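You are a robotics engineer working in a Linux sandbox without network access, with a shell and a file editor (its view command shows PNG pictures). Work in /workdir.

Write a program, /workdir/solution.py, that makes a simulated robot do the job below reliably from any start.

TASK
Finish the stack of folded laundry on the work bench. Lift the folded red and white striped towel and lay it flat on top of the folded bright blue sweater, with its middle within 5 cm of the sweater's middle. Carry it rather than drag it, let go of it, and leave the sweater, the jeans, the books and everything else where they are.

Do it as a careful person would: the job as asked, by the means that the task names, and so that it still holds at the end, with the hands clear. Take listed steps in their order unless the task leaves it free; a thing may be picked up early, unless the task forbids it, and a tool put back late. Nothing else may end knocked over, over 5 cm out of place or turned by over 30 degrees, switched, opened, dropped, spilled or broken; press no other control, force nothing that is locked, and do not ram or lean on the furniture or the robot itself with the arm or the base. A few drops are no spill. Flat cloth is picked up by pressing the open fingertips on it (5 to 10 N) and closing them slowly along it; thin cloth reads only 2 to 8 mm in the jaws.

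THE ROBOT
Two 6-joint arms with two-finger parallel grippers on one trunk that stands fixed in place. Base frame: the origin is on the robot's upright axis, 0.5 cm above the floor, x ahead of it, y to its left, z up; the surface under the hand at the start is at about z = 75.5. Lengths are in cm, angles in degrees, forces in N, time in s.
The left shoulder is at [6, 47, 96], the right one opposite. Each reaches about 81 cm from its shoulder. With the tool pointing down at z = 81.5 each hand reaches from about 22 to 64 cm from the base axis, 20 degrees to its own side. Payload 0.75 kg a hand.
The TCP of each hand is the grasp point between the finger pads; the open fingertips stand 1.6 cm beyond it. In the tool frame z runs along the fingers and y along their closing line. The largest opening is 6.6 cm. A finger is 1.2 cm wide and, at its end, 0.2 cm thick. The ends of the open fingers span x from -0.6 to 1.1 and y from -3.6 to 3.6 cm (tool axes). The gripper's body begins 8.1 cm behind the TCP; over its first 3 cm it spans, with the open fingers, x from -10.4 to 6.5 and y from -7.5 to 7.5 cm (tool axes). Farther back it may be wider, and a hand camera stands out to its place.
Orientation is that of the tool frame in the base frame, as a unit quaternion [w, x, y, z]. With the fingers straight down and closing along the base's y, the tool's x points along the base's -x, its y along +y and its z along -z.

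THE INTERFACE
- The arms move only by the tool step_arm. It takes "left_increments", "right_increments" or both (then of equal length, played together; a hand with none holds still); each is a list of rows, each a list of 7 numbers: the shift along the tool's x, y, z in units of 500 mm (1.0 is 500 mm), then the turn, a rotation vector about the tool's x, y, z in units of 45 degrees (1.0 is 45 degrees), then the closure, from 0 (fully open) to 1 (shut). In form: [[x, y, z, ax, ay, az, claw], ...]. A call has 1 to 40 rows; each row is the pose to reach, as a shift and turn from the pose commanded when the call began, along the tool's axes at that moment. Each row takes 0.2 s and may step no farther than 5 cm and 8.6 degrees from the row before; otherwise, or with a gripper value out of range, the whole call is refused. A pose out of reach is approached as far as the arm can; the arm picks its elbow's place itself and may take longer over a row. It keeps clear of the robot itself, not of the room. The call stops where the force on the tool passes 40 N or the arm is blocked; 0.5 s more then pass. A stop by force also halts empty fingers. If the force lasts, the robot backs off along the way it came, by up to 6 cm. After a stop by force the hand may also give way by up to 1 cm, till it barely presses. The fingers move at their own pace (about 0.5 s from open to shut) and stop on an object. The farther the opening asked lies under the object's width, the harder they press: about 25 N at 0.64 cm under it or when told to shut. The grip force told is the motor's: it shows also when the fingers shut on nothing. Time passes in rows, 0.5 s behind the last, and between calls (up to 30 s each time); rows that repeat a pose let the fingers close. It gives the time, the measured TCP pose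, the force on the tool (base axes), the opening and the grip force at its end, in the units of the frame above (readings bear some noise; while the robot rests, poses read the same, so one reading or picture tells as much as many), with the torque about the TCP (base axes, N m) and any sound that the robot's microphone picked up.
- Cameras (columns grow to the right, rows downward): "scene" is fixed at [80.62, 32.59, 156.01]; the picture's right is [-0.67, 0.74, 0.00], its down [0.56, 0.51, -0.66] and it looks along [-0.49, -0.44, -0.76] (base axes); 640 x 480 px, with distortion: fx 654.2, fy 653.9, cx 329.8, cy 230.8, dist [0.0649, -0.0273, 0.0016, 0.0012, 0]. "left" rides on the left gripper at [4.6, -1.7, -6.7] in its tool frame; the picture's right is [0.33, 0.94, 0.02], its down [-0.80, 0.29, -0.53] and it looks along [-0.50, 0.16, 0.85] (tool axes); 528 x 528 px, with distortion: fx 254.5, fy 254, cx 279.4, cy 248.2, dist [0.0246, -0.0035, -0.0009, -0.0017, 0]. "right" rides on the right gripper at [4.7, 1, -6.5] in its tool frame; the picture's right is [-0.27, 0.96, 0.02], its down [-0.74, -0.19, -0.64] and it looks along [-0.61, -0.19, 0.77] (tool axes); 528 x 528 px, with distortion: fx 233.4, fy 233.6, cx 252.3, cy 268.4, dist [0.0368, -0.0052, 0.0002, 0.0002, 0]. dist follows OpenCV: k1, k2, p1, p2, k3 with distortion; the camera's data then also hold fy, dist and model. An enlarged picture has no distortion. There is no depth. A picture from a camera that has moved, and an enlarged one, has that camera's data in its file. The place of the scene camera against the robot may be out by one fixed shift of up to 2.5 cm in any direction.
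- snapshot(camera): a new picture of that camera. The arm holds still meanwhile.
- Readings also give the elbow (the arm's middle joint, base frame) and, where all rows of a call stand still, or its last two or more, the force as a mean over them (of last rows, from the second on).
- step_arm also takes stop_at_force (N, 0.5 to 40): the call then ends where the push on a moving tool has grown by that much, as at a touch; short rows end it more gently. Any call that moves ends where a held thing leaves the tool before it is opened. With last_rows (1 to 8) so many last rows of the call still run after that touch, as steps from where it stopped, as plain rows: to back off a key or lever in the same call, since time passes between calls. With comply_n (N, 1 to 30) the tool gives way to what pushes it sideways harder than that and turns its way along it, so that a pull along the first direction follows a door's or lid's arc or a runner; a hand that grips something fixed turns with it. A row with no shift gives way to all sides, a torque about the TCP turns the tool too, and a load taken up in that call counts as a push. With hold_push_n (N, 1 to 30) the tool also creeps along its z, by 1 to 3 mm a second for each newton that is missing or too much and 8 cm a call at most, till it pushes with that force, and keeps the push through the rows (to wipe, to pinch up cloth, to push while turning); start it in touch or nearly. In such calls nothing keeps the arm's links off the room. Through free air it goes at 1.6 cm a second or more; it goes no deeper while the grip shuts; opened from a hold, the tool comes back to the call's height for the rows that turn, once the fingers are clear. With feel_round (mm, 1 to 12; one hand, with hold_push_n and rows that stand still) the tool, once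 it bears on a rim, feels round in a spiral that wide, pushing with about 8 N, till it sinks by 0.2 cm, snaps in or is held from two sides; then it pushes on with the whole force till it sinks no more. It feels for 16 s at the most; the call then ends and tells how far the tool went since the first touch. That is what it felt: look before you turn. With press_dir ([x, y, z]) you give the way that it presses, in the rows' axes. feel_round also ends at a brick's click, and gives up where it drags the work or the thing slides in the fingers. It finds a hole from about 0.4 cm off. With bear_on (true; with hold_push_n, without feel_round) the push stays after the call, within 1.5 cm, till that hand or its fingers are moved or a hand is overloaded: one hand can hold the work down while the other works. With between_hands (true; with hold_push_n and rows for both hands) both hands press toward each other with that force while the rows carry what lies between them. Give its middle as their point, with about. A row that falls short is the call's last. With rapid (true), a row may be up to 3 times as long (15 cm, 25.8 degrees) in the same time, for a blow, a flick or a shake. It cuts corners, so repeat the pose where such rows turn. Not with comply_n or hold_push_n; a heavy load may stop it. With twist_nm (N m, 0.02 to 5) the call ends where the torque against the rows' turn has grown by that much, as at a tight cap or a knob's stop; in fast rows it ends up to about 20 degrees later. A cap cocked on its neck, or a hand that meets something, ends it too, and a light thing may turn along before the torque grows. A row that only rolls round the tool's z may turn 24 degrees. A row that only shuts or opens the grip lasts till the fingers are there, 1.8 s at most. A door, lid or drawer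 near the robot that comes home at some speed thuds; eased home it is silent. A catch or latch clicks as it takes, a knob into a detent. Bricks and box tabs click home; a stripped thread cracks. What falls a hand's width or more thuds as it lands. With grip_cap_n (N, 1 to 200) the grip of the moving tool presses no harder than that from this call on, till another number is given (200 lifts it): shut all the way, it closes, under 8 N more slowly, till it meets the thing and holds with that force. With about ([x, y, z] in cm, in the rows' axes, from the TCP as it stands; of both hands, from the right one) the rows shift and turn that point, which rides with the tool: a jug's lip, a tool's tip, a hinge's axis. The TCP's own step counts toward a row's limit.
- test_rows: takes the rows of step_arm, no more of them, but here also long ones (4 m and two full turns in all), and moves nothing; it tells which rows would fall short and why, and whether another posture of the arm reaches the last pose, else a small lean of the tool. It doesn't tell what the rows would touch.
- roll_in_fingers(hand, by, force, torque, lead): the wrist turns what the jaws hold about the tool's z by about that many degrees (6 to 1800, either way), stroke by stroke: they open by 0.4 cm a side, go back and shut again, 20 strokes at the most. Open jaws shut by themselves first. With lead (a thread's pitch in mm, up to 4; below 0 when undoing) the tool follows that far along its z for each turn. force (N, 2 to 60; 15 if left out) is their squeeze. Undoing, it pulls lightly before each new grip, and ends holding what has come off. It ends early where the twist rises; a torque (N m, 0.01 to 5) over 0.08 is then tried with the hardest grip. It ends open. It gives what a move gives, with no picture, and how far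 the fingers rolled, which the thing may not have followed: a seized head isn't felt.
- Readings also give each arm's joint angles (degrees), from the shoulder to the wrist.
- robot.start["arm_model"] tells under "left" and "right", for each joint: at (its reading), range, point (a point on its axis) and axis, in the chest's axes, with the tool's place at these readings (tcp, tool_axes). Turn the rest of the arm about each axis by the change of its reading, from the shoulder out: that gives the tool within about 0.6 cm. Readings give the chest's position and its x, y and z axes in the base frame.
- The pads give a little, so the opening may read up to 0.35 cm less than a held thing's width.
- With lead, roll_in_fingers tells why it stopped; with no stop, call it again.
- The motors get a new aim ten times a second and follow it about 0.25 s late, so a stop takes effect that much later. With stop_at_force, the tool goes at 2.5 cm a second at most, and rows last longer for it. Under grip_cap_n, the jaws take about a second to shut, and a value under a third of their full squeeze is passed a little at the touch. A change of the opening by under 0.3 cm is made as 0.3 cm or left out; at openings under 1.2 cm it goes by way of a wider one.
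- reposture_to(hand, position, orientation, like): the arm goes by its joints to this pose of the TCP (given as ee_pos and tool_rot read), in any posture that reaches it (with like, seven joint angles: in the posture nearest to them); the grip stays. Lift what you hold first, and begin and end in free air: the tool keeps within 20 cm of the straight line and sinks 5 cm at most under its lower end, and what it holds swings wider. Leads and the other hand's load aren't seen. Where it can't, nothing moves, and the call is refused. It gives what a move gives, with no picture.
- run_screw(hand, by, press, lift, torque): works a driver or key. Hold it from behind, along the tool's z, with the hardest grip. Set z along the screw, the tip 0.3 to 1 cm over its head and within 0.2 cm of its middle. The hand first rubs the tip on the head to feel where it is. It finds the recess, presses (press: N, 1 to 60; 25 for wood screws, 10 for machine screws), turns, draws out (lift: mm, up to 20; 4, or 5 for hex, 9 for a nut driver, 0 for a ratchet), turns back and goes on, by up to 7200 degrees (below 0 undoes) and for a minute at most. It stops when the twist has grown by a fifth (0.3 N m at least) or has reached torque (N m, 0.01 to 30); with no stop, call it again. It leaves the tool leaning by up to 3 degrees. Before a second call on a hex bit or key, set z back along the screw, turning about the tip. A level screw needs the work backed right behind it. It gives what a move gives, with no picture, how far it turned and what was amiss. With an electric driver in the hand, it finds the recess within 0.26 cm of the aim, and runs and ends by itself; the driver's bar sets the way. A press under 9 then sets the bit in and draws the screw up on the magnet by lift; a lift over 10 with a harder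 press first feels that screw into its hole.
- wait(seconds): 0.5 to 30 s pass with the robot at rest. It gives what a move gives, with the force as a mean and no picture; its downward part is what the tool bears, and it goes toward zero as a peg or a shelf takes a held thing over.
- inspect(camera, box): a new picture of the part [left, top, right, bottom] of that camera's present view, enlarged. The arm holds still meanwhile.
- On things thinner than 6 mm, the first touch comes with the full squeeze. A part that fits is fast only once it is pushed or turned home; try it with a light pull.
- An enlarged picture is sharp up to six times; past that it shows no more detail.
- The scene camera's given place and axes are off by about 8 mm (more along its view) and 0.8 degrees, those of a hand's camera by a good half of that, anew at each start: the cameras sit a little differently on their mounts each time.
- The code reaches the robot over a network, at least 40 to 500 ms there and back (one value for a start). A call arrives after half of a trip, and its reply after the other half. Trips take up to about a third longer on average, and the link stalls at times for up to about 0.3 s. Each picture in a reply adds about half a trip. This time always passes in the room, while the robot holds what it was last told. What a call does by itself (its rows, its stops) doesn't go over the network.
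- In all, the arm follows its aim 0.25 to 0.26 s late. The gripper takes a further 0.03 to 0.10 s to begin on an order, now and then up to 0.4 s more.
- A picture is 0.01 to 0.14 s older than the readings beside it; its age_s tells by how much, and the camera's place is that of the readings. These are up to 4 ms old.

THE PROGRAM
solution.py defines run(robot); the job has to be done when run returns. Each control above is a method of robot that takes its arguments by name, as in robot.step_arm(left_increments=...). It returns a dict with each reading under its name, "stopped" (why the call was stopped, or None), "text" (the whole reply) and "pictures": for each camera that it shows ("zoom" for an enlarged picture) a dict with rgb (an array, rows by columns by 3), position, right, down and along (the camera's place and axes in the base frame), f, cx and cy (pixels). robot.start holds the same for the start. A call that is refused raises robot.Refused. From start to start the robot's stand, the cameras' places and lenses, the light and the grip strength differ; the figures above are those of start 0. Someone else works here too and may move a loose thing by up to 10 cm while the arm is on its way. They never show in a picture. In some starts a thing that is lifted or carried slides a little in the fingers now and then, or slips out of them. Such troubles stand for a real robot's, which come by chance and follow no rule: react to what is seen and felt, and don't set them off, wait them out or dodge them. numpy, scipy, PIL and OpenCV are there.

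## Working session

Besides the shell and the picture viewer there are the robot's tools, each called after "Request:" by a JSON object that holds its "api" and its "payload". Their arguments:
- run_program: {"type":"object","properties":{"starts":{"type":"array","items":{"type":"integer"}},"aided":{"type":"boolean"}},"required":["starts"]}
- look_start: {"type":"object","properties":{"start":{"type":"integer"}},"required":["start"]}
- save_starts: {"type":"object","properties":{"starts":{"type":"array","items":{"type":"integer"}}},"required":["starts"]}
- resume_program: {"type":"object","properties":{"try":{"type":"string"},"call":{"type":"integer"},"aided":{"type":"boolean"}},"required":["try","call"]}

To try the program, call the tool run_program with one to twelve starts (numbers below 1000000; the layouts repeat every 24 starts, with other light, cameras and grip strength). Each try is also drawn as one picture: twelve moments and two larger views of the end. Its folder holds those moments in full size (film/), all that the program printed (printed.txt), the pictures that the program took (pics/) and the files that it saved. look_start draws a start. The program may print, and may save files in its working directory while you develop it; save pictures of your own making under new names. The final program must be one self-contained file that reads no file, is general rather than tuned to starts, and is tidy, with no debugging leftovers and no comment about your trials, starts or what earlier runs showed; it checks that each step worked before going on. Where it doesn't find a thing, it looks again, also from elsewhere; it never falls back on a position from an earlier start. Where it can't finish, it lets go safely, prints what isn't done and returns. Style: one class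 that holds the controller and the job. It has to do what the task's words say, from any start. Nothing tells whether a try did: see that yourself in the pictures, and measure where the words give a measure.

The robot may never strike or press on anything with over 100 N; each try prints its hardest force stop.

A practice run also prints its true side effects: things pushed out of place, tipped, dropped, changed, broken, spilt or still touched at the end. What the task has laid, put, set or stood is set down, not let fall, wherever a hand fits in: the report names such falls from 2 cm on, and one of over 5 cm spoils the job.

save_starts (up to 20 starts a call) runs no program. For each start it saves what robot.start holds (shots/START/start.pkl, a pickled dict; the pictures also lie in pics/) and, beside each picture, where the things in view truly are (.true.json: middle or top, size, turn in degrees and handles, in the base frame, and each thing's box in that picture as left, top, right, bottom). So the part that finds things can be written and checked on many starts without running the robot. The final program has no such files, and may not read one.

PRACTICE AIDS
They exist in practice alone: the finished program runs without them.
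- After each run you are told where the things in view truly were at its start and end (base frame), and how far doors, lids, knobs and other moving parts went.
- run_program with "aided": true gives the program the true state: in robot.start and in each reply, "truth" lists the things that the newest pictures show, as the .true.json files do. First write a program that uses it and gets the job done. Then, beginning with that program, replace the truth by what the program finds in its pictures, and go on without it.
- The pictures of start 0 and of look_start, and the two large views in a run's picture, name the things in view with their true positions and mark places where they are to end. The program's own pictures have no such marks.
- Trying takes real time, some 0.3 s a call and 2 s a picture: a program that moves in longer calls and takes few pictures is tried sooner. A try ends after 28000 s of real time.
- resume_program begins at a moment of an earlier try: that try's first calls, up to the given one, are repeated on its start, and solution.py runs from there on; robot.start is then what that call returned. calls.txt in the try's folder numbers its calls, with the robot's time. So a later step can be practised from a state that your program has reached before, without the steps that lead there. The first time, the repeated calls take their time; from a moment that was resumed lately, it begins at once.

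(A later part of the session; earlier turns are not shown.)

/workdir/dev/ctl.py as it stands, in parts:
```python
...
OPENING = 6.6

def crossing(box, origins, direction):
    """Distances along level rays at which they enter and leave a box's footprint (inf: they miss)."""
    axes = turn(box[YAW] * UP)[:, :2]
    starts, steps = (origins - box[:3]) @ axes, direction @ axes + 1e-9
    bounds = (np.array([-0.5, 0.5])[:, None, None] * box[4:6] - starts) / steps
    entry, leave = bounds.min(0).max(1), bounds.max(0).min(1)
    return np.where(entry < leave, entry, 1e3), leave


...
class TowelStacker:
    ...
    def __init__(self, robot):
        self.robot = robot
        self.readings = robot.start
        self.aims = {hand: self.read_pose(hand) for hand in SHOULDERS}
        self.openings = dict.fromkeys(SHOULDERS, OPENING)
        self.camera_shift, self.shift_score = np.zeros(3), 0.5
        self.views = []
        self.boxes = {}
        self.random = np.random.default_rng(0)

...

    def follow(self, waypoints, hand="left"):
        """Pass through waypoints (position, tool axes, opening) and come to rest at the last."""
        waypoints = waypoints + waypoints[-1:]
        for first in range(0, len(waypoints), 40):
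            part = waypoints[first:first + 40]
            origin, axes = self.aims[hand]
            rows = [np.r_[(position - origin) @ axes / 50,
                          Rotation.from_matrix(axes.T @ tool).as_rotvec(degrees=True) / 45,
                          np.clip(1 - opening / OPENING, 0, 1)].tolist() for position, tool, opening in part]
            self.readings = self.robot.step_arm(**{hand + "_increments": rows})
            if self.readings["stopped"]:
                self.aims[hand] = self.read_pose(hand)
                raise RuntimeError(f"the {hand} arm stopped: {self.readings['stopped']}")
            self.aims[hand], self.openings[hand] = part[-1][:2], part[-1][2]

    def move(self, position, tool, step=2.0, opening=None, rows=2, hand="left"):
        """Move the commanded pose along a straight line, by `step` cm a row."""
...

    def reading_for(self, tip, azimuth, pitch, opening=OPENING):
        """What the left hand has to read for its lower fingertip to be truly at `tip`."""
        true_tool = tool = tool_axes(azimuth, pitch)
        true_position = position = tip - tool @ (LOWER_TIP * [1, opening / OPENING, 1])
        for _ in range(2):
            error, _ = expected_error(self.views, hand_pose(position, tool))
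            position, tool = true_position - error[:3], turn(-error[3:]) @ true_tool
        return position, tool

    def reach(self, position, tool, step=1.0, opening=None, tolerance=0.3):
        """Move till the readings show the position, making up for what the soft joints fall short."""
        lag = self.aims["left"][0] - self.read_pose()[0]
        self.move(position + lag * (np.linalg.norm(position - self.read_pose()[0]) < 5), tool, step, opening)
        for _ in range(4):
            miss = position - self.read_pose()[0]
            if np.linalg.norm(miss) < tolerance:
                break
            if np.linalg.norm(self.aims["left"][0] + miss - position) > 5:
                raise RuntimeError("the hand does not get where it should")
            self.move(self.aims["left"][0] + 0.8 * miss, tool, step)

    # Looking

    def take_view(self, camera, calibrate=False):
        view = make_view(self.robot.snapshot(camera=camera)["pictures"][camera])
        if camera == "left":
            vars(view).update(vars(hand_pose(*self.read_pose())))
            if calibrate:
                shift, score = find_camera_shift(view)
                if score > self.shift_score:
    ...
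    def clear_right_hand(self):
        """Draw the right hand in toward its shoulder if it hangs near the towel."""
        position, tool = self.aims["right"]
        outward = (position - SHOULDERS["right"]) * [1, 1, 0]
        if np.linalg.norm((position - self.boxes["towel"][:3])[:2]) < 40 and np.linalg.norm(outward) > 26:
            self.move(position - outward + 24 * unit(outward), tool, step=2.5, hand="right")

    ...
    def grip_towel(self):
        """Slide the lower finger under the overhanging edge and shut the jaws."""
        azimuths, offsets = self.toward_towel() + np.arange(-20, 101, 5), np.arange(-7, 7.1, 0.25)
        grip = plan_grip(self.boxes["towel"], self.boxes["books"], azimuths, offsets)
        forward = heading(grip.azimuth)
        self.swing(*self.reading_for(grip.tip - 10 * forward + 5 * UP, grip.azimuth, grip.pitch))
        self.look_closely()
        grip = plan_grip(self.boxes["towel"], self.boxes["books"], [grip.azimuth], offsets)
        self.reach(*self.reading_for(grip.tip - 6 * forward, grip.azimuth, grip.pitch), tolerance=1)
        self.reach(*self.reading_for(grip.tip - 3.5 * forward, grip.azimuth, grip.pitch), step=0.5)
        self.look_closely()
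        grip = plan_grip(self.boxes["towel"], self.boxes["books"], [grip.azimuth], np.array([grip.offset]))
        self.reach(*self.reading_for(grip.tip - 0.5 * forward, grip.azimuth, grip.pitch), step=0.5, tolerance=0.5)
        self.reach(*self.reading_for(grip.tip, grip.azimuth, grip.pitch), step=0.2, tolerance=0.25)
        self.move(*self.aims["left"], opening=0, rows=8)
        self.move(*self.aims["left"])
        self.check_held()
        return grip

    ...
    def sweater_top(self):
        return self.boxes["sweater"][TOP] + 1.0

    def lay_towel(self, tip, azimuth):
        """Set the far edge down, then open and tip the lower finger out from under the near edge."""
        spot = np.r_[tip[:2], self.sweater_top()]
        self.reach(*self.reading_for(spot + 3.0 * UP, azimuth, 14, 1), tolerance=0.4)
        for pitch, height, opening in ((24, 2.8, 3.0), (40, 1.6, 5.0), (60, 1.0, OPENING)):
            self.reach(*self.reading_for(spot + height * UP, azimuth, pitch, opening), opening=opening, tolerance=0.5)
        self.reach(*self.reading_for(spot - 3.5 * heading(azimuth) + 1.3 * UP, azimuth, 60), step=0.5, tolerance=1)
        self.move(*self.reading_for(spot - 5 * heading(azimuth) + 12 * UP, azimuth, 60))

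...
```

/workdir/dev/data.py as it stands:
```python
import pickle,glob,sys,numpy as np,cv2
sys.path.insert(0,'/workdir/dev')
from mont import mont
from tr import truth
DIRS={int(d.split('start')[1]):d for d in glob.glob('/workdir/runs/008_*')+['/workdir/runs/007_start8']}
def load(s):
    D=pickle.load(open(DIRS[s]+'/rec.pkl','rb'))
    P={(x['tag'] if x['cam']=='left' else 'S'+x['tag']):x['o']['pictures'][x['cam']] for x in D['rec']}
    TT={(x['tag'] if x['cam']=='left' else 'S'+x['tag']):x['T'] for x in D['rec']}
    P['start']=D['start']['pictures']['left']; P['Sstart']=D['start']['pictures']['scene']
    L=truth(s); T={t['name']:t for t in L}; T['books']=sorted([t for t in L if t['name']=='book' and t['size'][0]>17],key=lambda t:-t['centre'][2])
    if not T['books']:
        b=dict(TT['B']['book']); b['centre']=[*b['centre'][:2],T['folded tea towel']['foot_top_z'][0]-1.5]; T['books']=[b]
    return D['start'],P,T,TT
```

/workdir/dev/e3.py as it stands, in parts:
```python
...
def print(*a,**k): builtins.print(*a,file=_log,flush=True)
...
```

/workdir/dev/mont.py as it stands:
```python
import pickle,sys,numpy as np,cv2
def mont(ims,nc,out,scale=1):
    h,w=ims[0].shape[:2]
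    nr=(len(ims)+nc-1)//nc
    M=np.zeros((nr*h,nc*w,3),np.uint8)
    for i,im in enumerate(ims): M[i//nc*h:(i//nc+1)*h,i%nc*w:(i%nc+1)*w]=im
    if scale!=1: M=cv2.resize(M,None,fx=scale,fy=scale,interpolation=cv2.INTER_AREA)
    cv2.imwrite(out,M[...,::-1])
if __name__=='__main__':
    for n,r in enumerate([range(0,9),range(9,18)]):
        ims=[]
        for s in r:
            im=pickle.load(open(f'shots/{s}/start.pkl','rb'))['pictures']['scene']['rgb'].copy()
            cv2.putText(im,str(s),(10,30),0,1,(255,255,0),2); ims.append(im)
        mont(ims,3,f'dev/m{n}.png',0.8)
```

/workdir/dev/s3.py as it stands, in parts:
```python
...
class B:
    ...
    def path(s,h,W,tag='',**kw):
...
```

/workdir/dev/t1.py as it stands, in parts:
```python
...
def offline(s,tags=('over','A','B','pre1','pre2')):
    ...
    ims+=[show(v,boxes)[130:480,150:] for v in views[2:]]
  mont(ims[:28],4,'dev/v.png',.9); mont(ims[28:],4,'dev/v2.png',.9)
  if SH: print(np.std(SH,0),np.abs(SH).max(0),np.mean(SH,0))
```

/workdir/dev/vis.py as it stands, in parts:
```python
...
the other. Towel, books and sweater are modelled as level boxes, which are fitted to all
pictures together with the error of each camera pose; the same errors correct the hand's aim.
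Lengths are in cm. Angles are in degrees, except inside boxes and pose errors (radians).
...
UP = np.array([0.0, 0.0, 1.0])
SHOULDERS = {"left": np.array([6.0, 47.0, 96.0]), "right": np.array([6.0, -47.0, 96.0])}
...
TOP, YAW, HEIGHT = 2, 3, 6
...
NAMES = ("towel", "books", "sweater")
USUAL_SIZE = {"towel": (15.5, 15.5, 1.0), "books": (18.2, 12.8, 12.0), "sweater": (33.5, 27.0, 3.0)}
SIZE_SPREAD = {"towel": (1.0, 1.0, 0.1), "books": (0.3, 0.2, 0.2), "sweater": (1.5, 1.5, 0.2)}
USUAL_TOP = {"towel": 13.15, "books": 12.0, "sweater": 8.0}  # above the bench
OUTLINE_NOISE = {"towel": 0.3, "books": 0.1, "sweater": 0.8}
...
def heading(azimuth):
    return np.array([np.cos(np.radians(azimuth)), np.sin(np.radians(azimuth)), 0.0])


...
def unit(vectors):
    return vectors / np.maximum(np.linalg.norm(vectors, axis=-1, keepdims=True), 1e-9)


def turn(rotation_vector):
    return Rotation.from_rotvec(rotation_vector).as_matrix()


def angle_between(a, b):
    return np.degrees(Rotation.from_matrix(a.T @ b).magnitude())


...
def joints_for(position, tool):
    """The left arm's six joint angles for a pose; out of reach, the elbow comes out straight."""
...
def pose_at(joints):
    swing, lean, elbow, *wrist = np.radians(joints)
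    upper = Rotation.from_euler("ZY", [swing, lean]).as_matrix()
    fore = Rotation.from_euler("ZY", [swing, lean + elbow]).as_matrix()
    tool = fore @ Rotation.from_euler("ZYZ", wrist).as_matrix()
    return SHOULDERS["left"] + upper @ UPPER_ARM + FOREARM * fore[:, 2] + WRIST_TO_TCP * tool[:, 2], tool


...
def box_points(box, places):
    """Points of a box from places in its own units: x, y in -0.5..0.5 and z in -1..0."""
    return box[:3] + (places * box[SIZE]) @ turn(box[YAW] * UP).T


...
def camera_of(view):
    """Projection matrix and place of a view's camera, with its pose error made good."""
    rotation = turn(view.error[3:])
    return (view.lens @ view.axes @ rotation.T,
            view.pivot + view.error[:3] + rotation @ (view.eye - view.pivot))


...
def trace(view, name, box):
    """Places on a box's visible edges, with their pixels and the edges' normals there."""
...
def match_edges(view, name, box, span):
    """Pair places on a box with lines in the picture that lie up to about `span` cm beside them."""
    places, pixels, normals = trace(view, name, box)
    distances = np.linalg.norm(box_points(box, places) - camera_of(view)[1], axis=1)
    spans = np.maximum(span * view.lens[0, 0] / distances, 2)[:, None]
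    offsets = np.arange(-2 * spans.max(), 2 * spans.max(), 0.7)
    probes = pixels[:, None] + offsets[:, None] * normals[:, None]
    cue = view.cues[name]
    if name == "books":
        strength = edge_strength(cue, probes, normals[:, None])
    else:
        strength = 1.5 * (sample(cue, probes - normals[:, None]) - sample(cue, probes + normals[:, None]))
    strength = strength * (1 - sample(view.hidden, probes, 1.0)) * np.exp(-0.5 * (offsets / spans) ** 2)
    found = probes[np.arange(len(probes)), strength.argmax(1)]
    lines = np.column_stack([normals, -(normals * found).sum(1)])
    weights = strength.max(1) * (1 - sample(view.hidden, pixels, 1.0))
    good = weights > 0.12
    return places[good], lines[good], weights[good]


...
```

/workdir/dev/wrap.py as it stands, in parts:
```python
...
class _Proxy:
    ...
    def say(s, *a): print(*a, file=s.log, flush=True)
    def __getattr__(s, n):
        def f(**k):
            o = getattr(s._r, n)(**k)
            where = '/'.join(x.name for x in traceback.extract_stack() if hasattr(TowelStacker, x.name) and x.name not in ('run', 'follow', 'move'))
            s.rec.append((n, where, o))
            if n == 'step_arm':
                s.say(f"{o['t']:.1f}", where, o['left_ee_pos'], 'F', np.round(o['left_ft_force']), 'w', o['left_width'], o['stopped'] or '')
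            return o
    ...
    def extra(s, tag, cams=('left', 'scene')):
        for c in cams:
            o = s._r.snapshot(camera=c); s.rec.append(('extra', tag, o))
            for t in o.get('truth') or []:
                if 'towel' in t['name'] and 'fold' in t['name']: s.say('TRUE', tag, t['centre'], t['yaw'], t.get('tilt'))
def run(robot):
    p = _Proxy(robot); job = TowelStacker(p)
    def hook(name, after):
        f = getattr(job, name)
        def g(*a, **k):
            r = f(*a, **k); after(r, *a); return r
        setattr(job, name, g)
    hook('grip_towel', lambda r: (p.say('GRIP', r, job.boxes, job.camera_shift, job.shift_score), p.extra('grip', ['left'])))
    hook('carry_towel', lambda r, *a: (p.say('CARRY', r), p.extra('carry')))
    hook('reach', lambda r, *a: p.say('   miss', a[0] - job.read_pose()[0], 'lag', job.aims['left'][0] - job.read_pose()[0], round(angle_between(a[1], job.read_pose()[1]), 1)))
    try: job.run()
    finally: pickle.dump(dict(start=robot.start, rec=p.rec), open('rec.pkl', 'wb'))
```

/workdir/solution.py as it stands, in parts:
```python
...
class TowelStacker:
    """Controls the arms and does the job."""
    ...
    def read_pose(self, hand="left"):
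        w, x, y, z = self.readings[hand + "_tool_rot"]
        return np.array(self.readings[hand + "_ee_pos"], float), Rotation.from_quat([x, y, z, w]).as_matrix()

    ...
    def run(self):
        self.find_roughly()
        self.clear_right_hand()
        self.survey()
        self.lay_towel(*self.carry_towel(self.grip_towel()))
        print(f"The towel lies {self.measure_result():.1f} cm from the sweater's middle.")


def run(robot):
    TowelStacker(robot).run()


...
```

View /workdir/runs/009_start0/film.png

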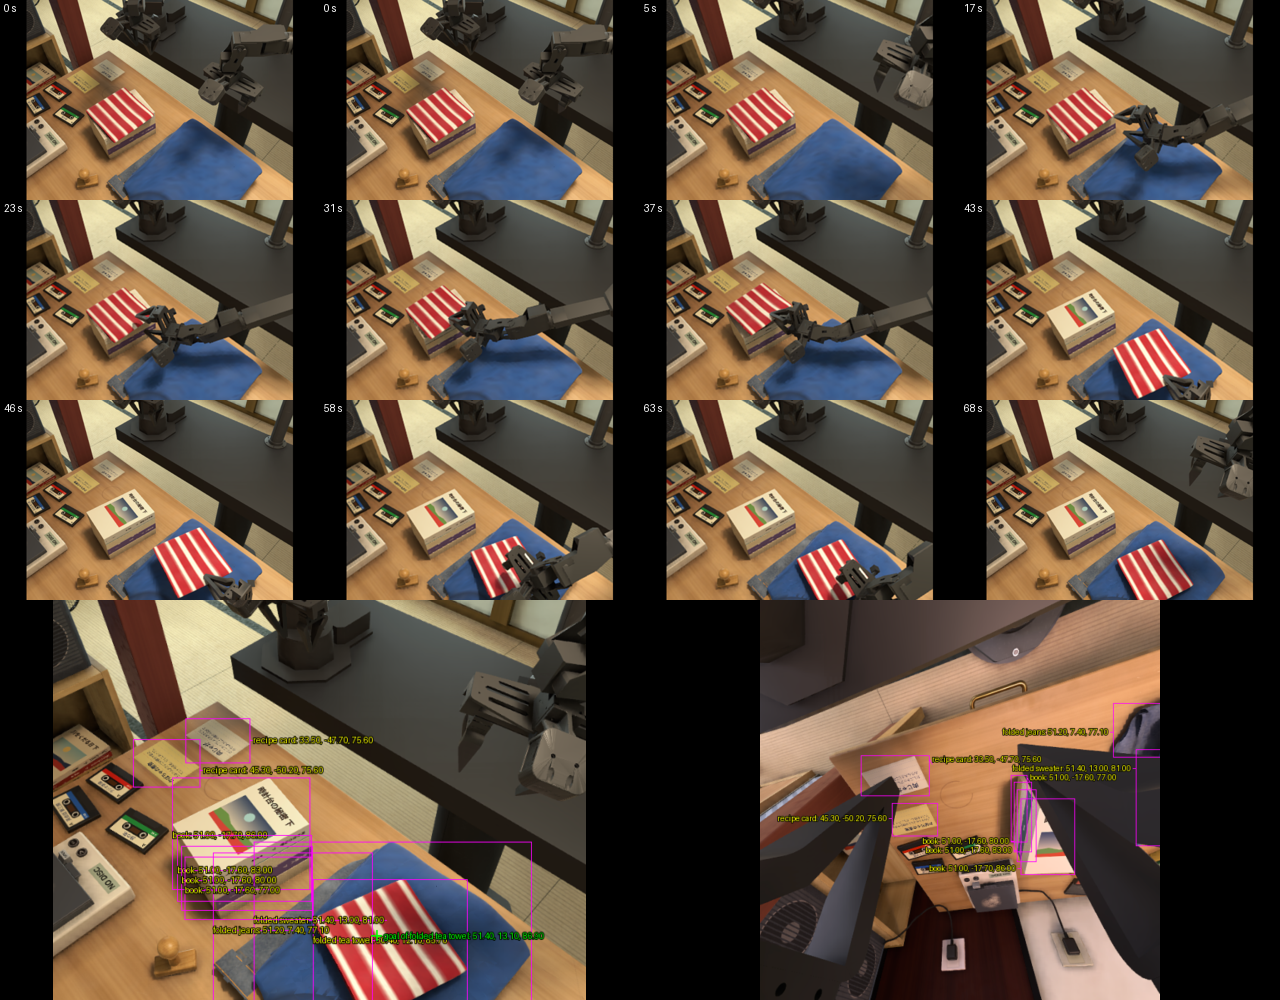

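```bash
cd /workdir; cat > dev/rp.py <<'E'
import sys,pickle,importlib.util,glob,numpy as np,cv2
sys.path.insert(0,'/workdir/dev'); sys.path.insert(0,'/workdir')
from mont import mont
np.set_printoptions(precision=2,suppress=True,linewidth=200,legacy='1.25')
import solution as S
class Fake:
    class Refused(Exception): pass
    def __init__(s,d):
        D=pickle.load(open(d+'/rec.pkl','rb')); s.start=D['start']; s.all=D['rec']; s.q=[r for r in D['rec'] if r[0]!='extra']
    def __getattr__(s,n):
        def f(**k):
            r=s.q.pop(0); assert r[0]==n,(r[:2],n); return r[2]
        return f
def show(v,boxes):
    im=np.clip(np.exp(v.colours)-8,0,255).astype(np.uint8).copy(); im[v.hidden]=im[v.hidden]//2+[0,40,0]
    for n in v.cues:
        if n!='books': cv2.drawContours(im,cv2.findContours((v.cues[n]>.5).astype(np.uint8),0,1)[0],-1,(255,255,0),1)
        for q in S.trace(v,n,boxes[n])[1].reshape(-1,12,2): cv2.polylines(im,[np.clip(q*16,-1e6,1e6).astype(np.int32)],False,(0,255,255) if n=='books' else (0,255,0),1,cv2.LINE_AA,4)
    return cv2.rotate(im,cv2.ROTATE_90_CLOCKWISE) if v.tool is not None else cv2.resize(im,(528,528))
E
python - <<'E'
import sys; sys.path.insert(0,'dev')
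from rp import *
for d in ('runs/009_start0','runs/009_start13'):
    j=S.TowelStacker(Fake(d)); f=j.follow; R=[]
    def g(w,hand='left'):
        q0=S.joints_for(*j.read_pose()); f(w,hand); q=S.joints_for(*j.read_pose()); R.append((q-q0,S.joints_for(*j.aims['left'])-q))
    j.follow=g; j.run(); R=np.array(R)
    for k in range(6): print(k,'+',R[R[:,0,k]>.3,1,k].round(1),'-',R[R[:,0,k]<-.3,1,k].round(1))
from t1 import *
import vis
me=vis.match_edges
def f(v,n,b,sp):
    r=me(v,n,b,sp)
    if n=='sweater' and (sp>6 or sp<1.65): print(sp,b,[round(r[2][abs(r[0][:,k]-x)<1e-6].sum(),1) for k in (0,1) for x in (-.5,.5)],v.error[:3],np.degrees(v.error[3:]))
    return r
vis.match_edges=f
print(offline(8,('over','A','B'))[1])
E
```

```text
The towel lies 2.1 cm from the sweater's middle.
0 + [-0.2  0.3  0.1  0.1  0.2  0.7  0.1  0. ] - [-0.1 -0.2 -0.2 -0.2 -0.1 -0.2 -0.2 -0.2 -0.3 -0.3]
1 + [0.5 0.6 0.4 0.8 0.8 0.6 0.5 0.5 0.4 0.5 0.5] - [-1.4 -1.8 -2.1 -1.3 -1.8 -1.9 -2.  -2.  -2.  -2.  -0.5 -2.1 -1.1]
2 + [ 0.6  1.   0.5  0.7  0.3 -0.1  0.6  0.6  0.8  0.2] - [-0.1 -0.4 -0.5 -0.6 -0.3 -0.2 -0.3 -0.7 -0.5 -0.4 -0.6 -0.6 -0.7 -0.2 -0.7]
3 + [ 0.  -0.8 -1.4 -0.7 -0.6 -0.3 -0.4  0.7  0.4  0.5  0.7  0.6  0.5  0.4  0.7  0.4  0.3] - [ 0.1 -0.5 -0.6 -0.8 -0.9 -0.1 -0.9  0.3 -0.1 -0.1  1.1]
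4 + [-0.1 -0.2  0.8 -0.   0.1  0.1 -0.3  0.3] - [-0.8 -0.4 -0.4 -0.2 -0.1  0.   0.  -0.5 -0.7 -0.5 -0.5 -0.5 -0.1]
5 + [0.7 0.8 0.9 0.3 1.  0.4 0.2 0.4 0.5 0.5 0.4 0.2] - [-0.4  0.2  1.1  0.9  1.6  0.9  0.6  0.1  0.4  0.1 -0.  -0.2 -0.1 -0.3  0.  -0.1 -0.1 -0.3]
The towel lies 1.9 cm from the sweater's middle.
0 + [0.2 0.2 0.1 0.2 0.1 0.1] - [-0.1 -0.  -0.2 -0.2 -0.2 -0.1 -0.1 -0.2 -0.2 -0.1 -0.2]
1 + [0.5 0.8 0.7 0.3 0.5 0.4 0.3 0.3 0.6] - [-1.  -1.5 -1.7 -1.7 -1.7 -1.6 -1.6 -1.  -1.7 -1.5 -1.1]
2 + [0.2 0.1 0.7 0.3 0.5] - [-0.6 -0.7 -0.1 -0.4 -0.3 -0.6 -0.1 -0.5 -0.4 -0.4 -0.4]
3 + [-0.2 -0.5  0.1  0.1  0.1  0.6  0.6  0.6  0.3  0.1  0.1 -0. ] - [-0.1 -0.2 -0.5 -0.8 -1.2  0.2]
4 + [ 0.1  0.6  0.4  0.1 -0.1 -0.1  0.1] - [-0.2 -0.2 -0.4 -0.   0.1  0.2 -0.5 -0.4 -0.4 -0.1]
5 + [ 0.3  0.6  0.6  0.9  0.5  0.5  0.4 -0. ] - [-0.   0.   0.4  0.6  0.2  0.5  0.3 -0.4 -0.5 -0.6 -0.5  0.   0.   0. ]
6.6 [46.99 11.03 84.    0.1  33.5  27.    3.  ] [6.4, 9.7, 8.9, 9.7] [0. 0. 0.] [0. 0. 0.]
6.6 [48.55 11.76 82.75  0.12 32.25 27.11  3.  ] [7.8, 11.0, 9.9, 10.6] [0.36 0.19 0.15] [ 0.23 -1.23  0.41]
6.6 [47.37 10.51 83.29  0.14 31.8  26.78  3.  ] [7.9, 11.1, 9.6, 10.5] [ 0.11 -0.23  0.15] [-1.22 -0.15  1.22]
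1.6 [45.1   8.33 84.7   0.12 33.48 26.35  3.  ] [0.0, 10.6, 8.4, 9.1] [ 0.19 -0.92  0.26] [-2.9  -0.24 -0.24]
1.6 [44.8   8.38 85.02  0.11 33.48 26.2   3.  ] [0.0, 10.6, 8.2, 8.9] [ 0.1  -0.9   0.27] [-2.8  -0.27 -0.65]
1.6 [45.32  8.55 84.83  0.11 33.48 26.31  3.  ] [0.0, 10.7, 8.5, 9.1] [ 0.17 -0.82  0.31] [-2.63 -0.66 -0.56]
1.6 [44.86  8.42 84.88  0.11 33.48 26.27  3.  ] [0.0, 10.6, 8.4, 9.1] [ 0.08 -0.87  0.28] [-2.84 -0.24 -0.36]
1.6 [44.89  8.53 84.97  0.12 33.48 26.22  3.  ] [0.0, 10.6, 8.3, 9.0] [ 0.1  -0.85  0.29] [-2.72 -0.33 -0.2 ]
1.6 [45.17  8.47 85.09  0.11 33.48 26.2   3.  ] [0.0, 10.7, 8.4, 9.0] [ 0.13 -0.82  0.3 ] [-2.79 -0.75 -0.76]
1.6 [44.69  8.38 84.93  0.12 33.47 26.25  3.  ] [0.0, 10.6, 8.3, 8.9] [ 0.05 -0.83  0.3 ] [-2.96 -0.11 -0.17]
1.6 [44.98  8.36 85.13  0.11 33.48 26.18  3.  ] [0.0, 10.6, 8.2, 8.9] [ 0.14 -0.89  0.29] [-2.91 -0.5  -0.36]
{'towel': array([ 50.5 , -20.11,  89.9 ,   3.13,  15.01,  14.88,   1.  ]), 'sweater': array([45.25,  8.37, 84.7 ,  0.12, 33.48, 26.36,  3.  ]), 'books': array([ 50.79, -20.43,  88.77,  -0.01,  18.19,  12.69,  12.03])}
```

```bash
cd /workdir; python - <<'E'
s=open('dev/vis.py').read()
s=s.replace('''    distances = np.linalg.norm(box_points(box, places) - camera_of(view)[1], axis=1)
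    spans = np.maximum(span * view.lens[0, 0] / distances, 2)[:, None]
''','''    depths = np.maximum((box_points(box, places) - view.eye) @ view.axes[2], 5)
    spans = np.maximum(span * view.lens[0, 0] / depths, 2)[:, None]
''')
s=s.replace('"sweater": (33.5, 27.0, 3.0)','"sweater": (34.0, 28.0, 0.5)').replace('"sweater": (1.5, 1.5, 0.2)','"sweater": (2.0, 2.0, 0.1)').replace('"sweater": 8.0}','"sweater": 6.0}')
open('dev/vis.py','w').write(s)
s=open('dev/ctl.py').read()
s=s.replace('''[TOP] + 1.0''','''[TOP] + 3.0''')
a=s.index('    def follow'); b=s.index('    def reading_for')
s=s[:a]+'''    def command(self, waypoints, hand="left"):
        """Send waypoints (position, tool axes, opening) as they are, and come to rest at the last."""
        waypoints = waypoints + waypoints[-1:]
        for first in range(0, len(waypoints), 40):
            part = waypoints[first:first + 40]
            origin, axes = self.aims[hand]
            rows = [np.r_[(position - origin) @ axes / 50,
                          Rotation.from_matrix(axes.T @ tool).as_rotvec(degrees=True) / 45,
                          np.clip(1 - opening / OPENING, 0, 1)].tolist() for position, tool, opening in part]
            self.readings = self.robot.step_arm(**{hand + "_increments": rows})
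            if self.readings["stopped"]:
                self.aims[hand] = self.read_pose(hand)
                raise RuntimeError(f"the {hand} arm stopped: {self.readings['stopped']}")
            self.aims[hand] = part[-1][:2]

    def follow(self, poses, opening=None):
        """Lead the left hand through poses, aiming each joint ahead by what it has been trailing."""
        path = np.array([joints_for(*pose) for pose in [self.read_pose(), *poses]])
        lead = joints_for(*self.aims["left"]) - path[0]
        lead[3:] = 0
        aims, ways = [self.aims["left"]], {}
        for joints, change in zip(path[1:], np.diff(path, axis=0)):
            for joint in np.flatnonzero(abs(change[:3]) > 0.03):
                ways[joint] = int(change[joint] > 0)
                lead[joint] = self.trails[joint, ways[joint]]
            aims += straight_line(aims[-1], pose_at(joints + lead), 4.5, 8)
        openings = np.linspace(self.opening, self.opening if opening is None else opening, len(aims))
        self.opening = openings[-1]
        self.command([(*aim, width) for aim, width in zip(aims[1:], openings[1:])])
        trail = joints_for(*aims[-1]) - joints_for(*self.read_pose())
        for joint, way in ways.items():
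            self.trails[joint, way] = np.clip(trail[joint], -5, 5)

    def swing(self, position, tool):
        """Move the left arm evenly in its joints, never lower than the lower end of the way."""
        start, end = joints_for(*self.read_pose()), joints_for(position, tool)
        for count in range(3, 200):
            poses = [pose_at(joints) for joints in np.linspace(start, end, count)]
            if all(len(straight_line(a, b, 3, 7)) == 1 for a, b in zip(poses, poses[1:])):
                break
        floor = [-np.inf, -np.inf, min(poses[0][0][2], position[2])]
        self.follow([(np.maximum(place, floor), axes) for place, axes in poses[1:]])

'''+s[b:]
a=s.index('    def reach'); b=s.index('    # Looking')
s=s[:a]+'''    def reach(self, position, tool, step=1.0, opening=None, tolerance=0.3):
        """Move the left hand along a straight line, `step` cm a row, till the readings show it there."""
        for _ in range(5):
            self.follow(straight_line(self.read_pose(), (position, tool), step, 3), opening)
            miss = np.linalg.norm(position - self.read_pose()[0])
            if miss < tolerance:
                break
        if miss > tolerance + 1:
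            raise RuntimeError("the hand does not get where it should")

    def shut_jaws(self):
        openings, self.opening = np.r_[np.linspace(self.opening, 0, 9), 0, 0], 0.0
        self.command([(*self.aims["left"], opening) for opening in openings])

'''+s[b:]
s=s.replace('''        self.move(*self.aims["left"], opening=0, rows=8)
        self.move(*self.aims["left"])
''','''        self.shut_jaws()
''')
s=s.replace('''self.move(*self.reading_for(spot - 5 * heading(azimuth) + 12 * UP, azimuth, 60))''','''self.reach(*self.reading_for(spot - 5 * heading(azimuth) + 12 * UP, azimuth, 60), step=2, tolerance=3)''')
s=s.replace('''            self.move(position - outward + 24 * unit(outward), tool, step=2.5, hand="right")''','''            poses = straight_line((position, tool), (position - outward + 24 * unit(outward), tool), 2.5, 3)
            self.command([(*pose, OPENING) for pose in poses], "right")''')
s=s.replace('''        self.openings = dict.fromkeys(SHOULDERS, OPENING)
''','''        self.opening = OPENING
        self.trails = np.array([[-0.2, 0.2], [-1.5, 0.5], [-0.5, 0.5]])  # shoulder and elbow joints, either way
''')
s=s.replace('''def crossing(''','''def straight_line(start, end, step, turn_step):
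    """Evenly spaced poses after `start` up to `end`."""
    (origin, axes), (position, tool) = start, end
    rotation = Rotation.from_matrix(tool @ axes.T).as_rotvec()
    count = 1 + int(max(np.linalg.norm(position - origin) / step, angle_between(axes, tool) / turn_step))
    return [(origin + share * (position - origin), turn(share * rotation) @ axes)
            for share in np.arange(1, count + 1) / count]


def crossing(''')
s=s.replace("(40, 1.6, 5.0), (60, 1.0, OPENING)","(40, 1.9, 5.0), (60, 1.4, OPENING)").replace("+ 1.3 * UP, azimuth, 60)","+ 1.6 * UP, azimuth, 60)")
open('dev/ctl.py','w').write(s)
s=open('dev/wrap.py').read()
s=s.replace("'run', 'follow', 'move'","'run', 'follow', 'command'").replace("""    hook('reach', lambda r, *a: p.say(""","""    hook('reach', lambda r, *a: p.extra('lay', ['left']) if 'truth' in robot.start and 'lay' in p.rec[-1][1] else 0)
    hook('reach', lambda r, *a: p.say(""")
open('dev/wrap.py','w').write(s)
E
cat dev/vis.py dev/ctl.py dev/wrap.py > solution.py; python -c "import solution"; python dev/t1.py | cut -c1-170
```

```text
0 book [ 0.12  0.8  -0.29] -0.1 [18.3  12.64 12.13] towel [-0.54  0.33] 0.2 [-1.39 -1.36] sw [-1.83  0.36] -6.2 [32.76 27.66] [61, 116, 113, 86] 4.1
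1 book [ 0.68  1.15 -0.03] 0.8 [18.24 12.76 11.98] towel [-0.02 -0.1 ] -0.5 [-0.55 -0.86] sw [-1.64  0.05] -6.0 [32.69 27.75] [84, 72, 108, 100] 4.1
2 book [ 0.7   0.8  -0.02] 0.6 [18.38 12.76 12.  ] towel [-0.24  0.43] -0.4 [-1.3 -1.5] sw [-2.12  0.43] -6.1 [32.44 27.63] [61, 118, 56, 43] 4.1
3 book [-0.28 -0.58 -0.03] -0.4 [18.34 12.81 12.03] towel [-0.24  0.36] 0.2 [-1.19 -1.33] sw [-2.    0.35] -6.1 [32.92 27.74] [63, 68, 41, 37] 3.9
4 book [-0.39 -0.17 -0.36] 0.1 [18.28 12.82 11.95] towel [-0.08  0.18] -0.4 [-0.8  -1.21] sw [-1.39  0.46] -6.0 [32.8  27.81] [62, 66, 69, 67] 3.8
5 book [-0.11  0.05 -0.32] -0.5 [18.31 12.73 11.99] towel [-0.29  0.05] 0.1 [-0.87 -1.45] sw [-2.13  0.05] -6.0 [32.53 27.76] [59, 105, 78, 62] 3.8
6 book [-0.35 -0.96 -0.22] -1.2 [18.24 12.78 12.05] towel [-0.79  0.3 ] 0.0 [-1.92 -1.59] sw [-1.67  0.17] -6.1 [32.5  27.69] [57, 58, 105, 91] 3.9
7 book [0.93 0.85 0.02] 0.7 [18.31 12.81 11.95] towel [-0.08  0.36] 0.1 [-1.11 -1.15] sw [-2.07  0.26] -6.0 [32.33 27.64] [99, 78, 107, 82] 4.0
8 book [ 0.25 -0.45 -0.07] -0.5 [18.24 12.69 12.05] towel [-0.32  0.36] 0.0 [-1.13 -1.58] sw [-2.08 -0.01] -6.1 [32.11 27.59] [68, 76, 73, 46] 4.1
9 book [-0.12  0.28 -0.07] -0.2 [18.25 12.86 11.99] towel [-0.15  0.13] 0.3 [-0.65 -1.1 ] sw [-2.05  0.4 ] -6.1 [32.05 27.67] [97, 66, 70, 59] 4.1
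11 book [1.07 1.15 0.26] -0.3 [18.08 12.76 12.07] towel [-0.42  0.54] -0.3 [-1.59 -1.86] sw [-4.35  0.68] -6.1 [34.   27.34] [40, 67, 103, 83] 4.4
12 book [-0.12  0.78 -0.24] 0.8 [18.35 12.79 11.99] towel [-0.17  0.08] -1.2 [-0.98 -1.36] sw [-1.19 -0.91] -6.0 [32.7 27.8] [77, 68, 104, 110] 4.2
23 book [ 0.11  0.05 -0.15] 0.2 [18.24 12.79 11.96] towel [-0.27  0.07] -1.3 [-0.98 -1.4 ] sw [-1.24  0.39] -6.0 [32.47 27.68] [112, 78, 82, 60] 4.3
```

Request:
{"api": "run_program", "payload": {"starts": [0,4,9], "aided": true}}

```text
start 0: the program ran to its end; ended at 56 s after 40 calls; force stops 0; side effects: none; picture: runs/010_start0/film.png
truly, at the start (base frame, cm): folded tea towel middle [51.7, -17.1, 88.4], turned -6.0 degrees; folded sweater middle [51.4, 11.4, 81.5], turned -92.0 degrees; book middle [51.0, -17.6, 86.0], turned 168.0 degrees; book middle [51.0, -17.6, 83.0], turned -12.0 degrees; folded jeans middle [51.2, 7.4, 77.1], turned -92.0 degrees; book middle [51.0, -17.6, 80.0], turned 168.0 degrees; book middle [51.0, -17.6, 77.0], turned -12.0 degrees; recipe card middle [33.5, -47.7, 75.6], turned -90.0 degrees; cassette middle [59.9, -39.1, 76.0], turned -80.0 degrees; recipe card middle [45.3, -50.2, 75.6], turned -90.0 degrees; rubber stamp middle [70.8, -12.2, 79.4], turned -36.0 degrees
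truly, at the end (base frame, cm): folded tea towel middle [50.6, 10.7, 85.2], turned -24.0 degrees; folded sweater middle [51.4, 11.4, 81.5], turned -92.0 degrees; recipe card middle [33.5, -47.7, 75.6], turned -90.0 degrees; book middle [51.0, -17.9, 86.0], turned 168.0 degrees; book middle [51.0, -17.6, 83.0], turned -12.0 degrees; book middle [51.0, -17.6, 80.0], turned 168.0 degrees; folded jeans middle [51.2, 7.4, 77.1], turned -92.0 degrees; recipe card middle [45.3, -50.2, 75.6], turned -90.0 degrees; book middle [51.0, -17.6, 77.0], turned -12.0 degrees
truly, parts that move: disc player play key slides from 0 (shut) to 2 (open) mm: -0 at the start, -0 to -0 on the way, -0 at the end; disc player open catch slides from 0 (shut) to 6 (open) mm: -0 at the start, -0 to -0 on the way, -0 at the end; disc player skip key slides from 0 (shut) to 2 (open) mm: -0 at the start, -0 to -0 on the way, -0 at the end
The towel lies 1.6 cm from the sweater's middle.

start 4: the program ran to its end; ended at 61 s after 40 calls; force stops 0; side effects: none; picture: runs/010_start4/film.png
truly, at the start (base frame, cm): folded tea towel middle [44.3, -12.3, 89.1], turned -96.0 degrees; folded sweater middle [42.8, 15.8, 82.3], turned -90.0 degrees; book middle [42.9, -12.3, 86.8], turned 9.0 degrees; book middle [42.9, -12.3, 83.8], turned 9.0 degrees; book middle [42.9, -12.3, 80.8], turned -171.0 degrees; folded jeans middle [42.8, 11.8, 77.9], turned -90.0 degrees; book middle [42.9, -12.3, 77.8], turned 9.0 degrees; cassette middle [50.7, -32.4, 76.8], turned -158.0 degrees; recipe card middle [28.2, -41.2, 76.4], turned -92.0 degrees; recipe card middle [38.9, -44.3, 76.4], turned -103.0 degrees; disc player play key middle [63.3, -33.7, 80.4], slid to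 -0.0 (shut 0.0, open 0.2); sponge middle [68.5, 16.1, 78.0]; disc player skip key middle [63.3, -36.6, 80.4], slid to -0.0 (shut 0.0, open 0.2); disc player open catch middle [65.8, -34.2, 81.0], slid to -0.0 (shut 0.0, open 0.6)
truly, at the end (base frame, cm): folded tea towel middle [42.6, 12.5, 86.1], turned -100.0 degrees; folded sweater middle [42.8, 15.9, 82.2], turned -90.0 degrees; book middle [43.3, -14.6, 86.8], turned -1.0 degrees; recipe card middle [28.2, -41.2, 76.4], turned -92.0 degrees; book middle [42.9, -12.3, 83.8], turned 9.0 degrees; book middle [42.9, -12.3, 80.8], turned -171.0 degrees; recipe card middle [38.9, -44.3, 76.4], turned -103.0 degrees; book middle [42.9, -12.3, 77.8], turned 9.0 degrees; folded jeans middle [42.8, 11.8, 77.9], turned -90.0 degrees; cassette middle [50.7, -32.4, 76.8], turned -158.0 degrees; cassette middle [49.8, -48.2, 76.8], turned -82.0 degrees; right bench drawer middle [39.7, -18.7, 64.8], slid to 0.0 (shut 0.0, open 32.0)
truly, parts that move: disc player play key slides from 0 (shut) to 2 (open) mm: -0 at the start, -0 to -0 on the way, -0 at the end; disc player skip key slides from 0 (shut) to 2 (open) mm: -0 at the start, -0 to -0 on the way, -0 at the end; disc player open catch slides from 0 (shut) to 6 (open) mm: -0 at the start, -0 to -0 on the way, -0 at the end; disc player lid turns from 0 (shut) to 100 (open) degrees: 0.1 at the start, 0.1 to 0.1 on the way, 0.1 at the end; right bench drawer slides from 0 (shut) to 320 (open) mm: 0 at the start, 0 to 0 on the way, 0 at the end
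The towel lies 4.0 cm from the sweater's middle.

start 9: the program ran to its end; ended at 58 s after 37 calls; force stops 0; side effects: none; picture: runs/010_start9/film.png
truly, at the start (base frame, cm): folded tea towel middle [44.4, -11.5, 88.0], turned -154.0 degrees; folded sweater middle [44.4, 18.5, 81.2], turned -87.0 degrees; book middle [45.4, -10.6, 85.7], turned -164.0 degrees; book middle [45.4, -10.6, 82.7], turned 16.0 degrees; book middle [45.4, -10.6, 79.7], turned -164.0 degrees; book middle [45.4, -10.6, 76.7], turned 16.0 degrees; folded jeans middle [44.6, 14.5, 76.8], turned -87.0 degrees; recipe card middle [42.2, -36.0, 75.3], turned -130.0 degrees; cassette middle [55.3, -28.7, 75.7], turned -147.0 degrees; rubber stamp middle [63.3, -5.0, 79.1], turned -42.0 degrees; recipe card middle [30.2, -43.1, 75.3], turned -81.0 degrees; disc player play key middle [67.1, -30.1, 79.3], slid to -0.0 (shut 0.0, open 0.2)
truly, at the end (base frame, cm): folded tea towel middle [42.8, 21.7, 84.9], turned -155.0 degrees; folded sweater middle [44.4, 18.5, 81.2], turned -87.0 degrees; recipe card middle [30.2, -43.1, 75.3], turned -81.0 degrees; book middle [45.5, -10.9, 85.7], turned -165.0 degrees; recipe card middle [42.2, -36.0, 75.3], turned -130.0 degrees; book middle [45.4, -10.6, 82.7], turned 16.0 degrees; book middle [45.4, -10.6, 79.7], turned -164.0 degrees; folded jeans middle [44.6, 14.5, 76.8], turned -87.0 degrees; book middle [45.4, -10.6, 76.7], turned 16.0 degrees; cassette middle [55.3, -28.7, 75.7], turned -147.0 degrees
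truly, parts that move: disc player play key slides from 0 (shut) to 2 (open) mm: -0 at the start, -0 to -0 on the way, -0 at the end; disc player open catch slides from 0 (shut) to 6 (open) mm: -0 at the start, -0 to -0 on the way, -0 at the end; disc player skip key slides from 0 (shut) to 2 (open) mm: -0 at the start, -0 to -0 on the way, -0 at the end
The towel lies 3.2 cm from the sweater's middle.
```

```bash
cd /workdir; grep -A22 'grip_towel/swing' runs/010_start4/log.txt | cut -c1-520; for s in 4 9 0; do grep TRUE runs/010_start$s/log.txt | tr '\n' ';'; echo; done; grep -A30 CARRY runs/010_start9/log.txt | grep -v TRUE | cut -c1-100
cat > dev/ov.py <<'E'
import sys; sys.path.insert(0,'dev')
from rp import *
ims=[]
for d in sys.argv[1:]:
    F=Fake(d); j=S.TowelStacker(F); g=j.shut_jaws
    def f():
        ims.extend(show(v,j.boxes)[100:,100:] for v in j.views[-4:]); g()
    j.shut_jaws=f
    try: j.run()
    except Exception as e: print(repr(e)); ims.extend(show(v,j.boxes)[100:,100:] for v in j.views[-4:])
    ims+=[cv2.rotate(r[2]['pictures']['left']['rgb'],0)[100:,100:] for r in F.all if r[0]=='extra' and 'left' in r[2]['pictures']][:8]
mont(ims,4,'dev/v.png',.8)
E
python dev/ov.py runs/010_start4 runs/010_start9
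```

```text
15.7 grip_towel/swing [47.42, 2.85, 93.68] F [-16.   8.   3.] w 6.6 
19.0 grip_towel/reach [47.14, -1.27, 89.7] F [-13.  12.   3.] w 6.6 
   miss [-0.08 -0.07 -0.23] lag [ 0.03 -0.14 -0.4 ] 0.2
21.1 grip_towel/reach [46.82, -3.83, 89.44] F [-15.  14.   4.] w 6.6 
   miss [ 0.07 -0.    0.03] lag [-0.05 -0.12 -0.42] 0.6
24.5 grip_towel/reach [46.47, -6.39, 89.38] F [-16.  15.   4.] w 6.6 
   miss [ 0.08 -0.25  0.21] lag [-0.22 -0.34 -0.23] 0.7
26.2 grip_towel/reach [46.31, -7.18, 89.51] F [-16.  17.   4.] w 6.6 
   miss [0.21 0.04 0.08] lag [-0.24 -0.25 -0.23] 0.7
29.6 grip_towel/shut_jaws [46.21, -7.46, 89.55] F [ 4. -1.  4.] w 1.27 
GRIP namespace(merit=np.float64(0.7425389930173313), tip=array([46.04, -7.48, 86.32]), azimuth=np.float64(-94.65016659032086), pitch=22, offset=np.float64(1.5), depth=np.float64(1.7999999999999998)) {'towel': array([ 44.09, -12.89,  88.74,   3.03,  14.99,  14.85,   0.98]), 'sweater': array([41.57, 15.54, 81.61,  0.02, 33.15, 28.09,  0.5 ]), 'books': array([ 40.26, -15.99,  87.64,   1.73,  18.12,  12.76,  12.01])} [-0.16 -0.36 -0.45] 0.9534393717704511
TRUE grip [44.5, -15.1, 89.7] -106.0 1
32.4 carry_towel/reach [46.39, -6.9, 91.65] F [-1. -0.  1.] w 1.02 
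33.7 carry_towel/reach [46.39, -6.87, 91.66] F [ 4. -5. -6.] w 1.03 
35.0 carry_towel/reach [46.27, -7.07, 91.81] F [ 18. -14.  -8.] w 1.03 
   miss [0.18 0.08 0.6 ] lag [-0.1  -0.18  2.44] 0.6
39.9 carry_towel/reach [43.28, 21.35, 92.92] F [ 13.  -5. -10.] w 1.0 
   miss [-0.22  0.27 -0.53] lag [-0.2   0.33  0.91] 0.4
CARRY (array([42.97, 20.07, 92.14]), np.float64(-88.70081950341904))
TRUE carry [43.0, 13.4, 91.7] -99.0 14
TRUE carry [43.0, 13.4, 91.7] -99.0 14
42.5 lay_towel/reach [42.61, 21.53, 88.8] F [-9.  4. 10.] w 1.0 
43.6 lay_towel/reach [42.79, 21.77, 87.97] F [-11.   2.   7.] w 1.02 
TRUE grip [44.5, -15.1, 89.7] -106.0 1;TRUE carry [43.0, 13.4, 91.7] -99.0 14;TRUE carry [43.0, 13.4, 91.7] -99.0 14;TRUE lay [42.4, 13.8, 87.1] -100.0 10;TRUE lay [42.6, 13.1, 87.5] -101.0 12;TRUE lay [42.6, 13.0, 86.8] -101.0 6;TRUE lay [42.6, 12.5, 86.2] -100.0 2;TRUE lay [42.6, 12.5, 86.1] -100.0 1;TRUE lay [42.6, 12.5, 86.1] -100.0 1;
TRUE grip [44.5, -12.3, 88.5] -155.0 7;TRUE carry [42.7, 17.8, 91.0] -160.0 6;TRUE carry [42.7, 17.8, 91.0] -160.0 6;TRUE lay [42.7, 17.8, 86.2] -160.0 11;TRUE lay [42.8, 17.8, 86.6] -162.0 11;TRUE lay [42.7, 17.4, 86.2] -161.0 10;TRUE lay [42.4, 16.9, 86.0] -161.0 8;TRUE lay [43.0, 20.5, 86.1] -158.0 8;TRUE lay [42.8, 21.7, 84.9] -155.0 0;
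TRUE grip [51.8, -17.8, 89.3] -8.0 4;TRUE carry [50.5, 10.6, 91.8] -25.0 6;TRUE carry [50.5, 10.6, 91.7] -25.0 6;TRUE lay [50.6, 10.4, 87.0] -24.0 10;TRUE lay [50.5, 10.3, 86.9] -24.0 13;TRUE lay [50.7, 10.1, 86.8] -25.0 12;TRUE lay [50.5, 9.1, 86.5] -25.0 10;TRUE lay [50.6, 10.7, 85.2] -24.0 0;TRUE lay [50.6, 10.7, 85.2] -24.0 0;
CARRY (array([45.51, 25.53, 91.41]), np.float64(-87.8823650797188))
40.7 lay_towel/reach [46.15, 26.72, 87.56] F [-14.   1.   6.] w 1.05 
41.8 lay_towel/reach [45.96, 26.91, 87.33] F [ 3. -1.  4.] w 1.05 
   miss [ 0.11  0.16 -0.15] lag [-0.15  0.41 -0.47] 0.8
44.0 lay_towel/reach [46.43, 26.53, 88.6] F [-1.  1. -8.] w 3.02 
   miss [-0.25  0.03 -0.39] lag [0.37 0.15 1.11] 1.1
46.6 lay_towel/reach [46.46, 25.31, 88.75] F [-0.  2. -9.] w 5.04 
   miss [-0.09  0.07 -0.31] lag [0.31 0.04 1.2 ] 0.9
49.3 lay_towel/reach [46.29, 23.52, 88.41] F [-13.   6.   1.] w 6.36 
   miss [ 0.27  0.02 -0.1 ] lag [ 0.2  -0.11 -0.2 ] 0.7
52.3 lay_towel/reach [46.47, 27.34, 88.69] F [15. -4. -5.] w 6.34 
   miss [-0.05 -0.25 -0.21] lag [0.05 0.11 0.95] 0.7
54.9 lay_towel/reach [46.37, 28.32, 99.01] F [ -1.  -1. -10.] w 6.34 
   miss [-0.01  0.2  -0.08] lag [0.03 0.09 1.36] 0.8
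58.0 measure_result/look_at/swing [31.67, 19.05, 113.36] F [ 2.  0. -8.] w 6.34 
The towel lies 4.0 cm from the sweater's middle.
The towel lies 3.2 cm from the sweater's middle.
```

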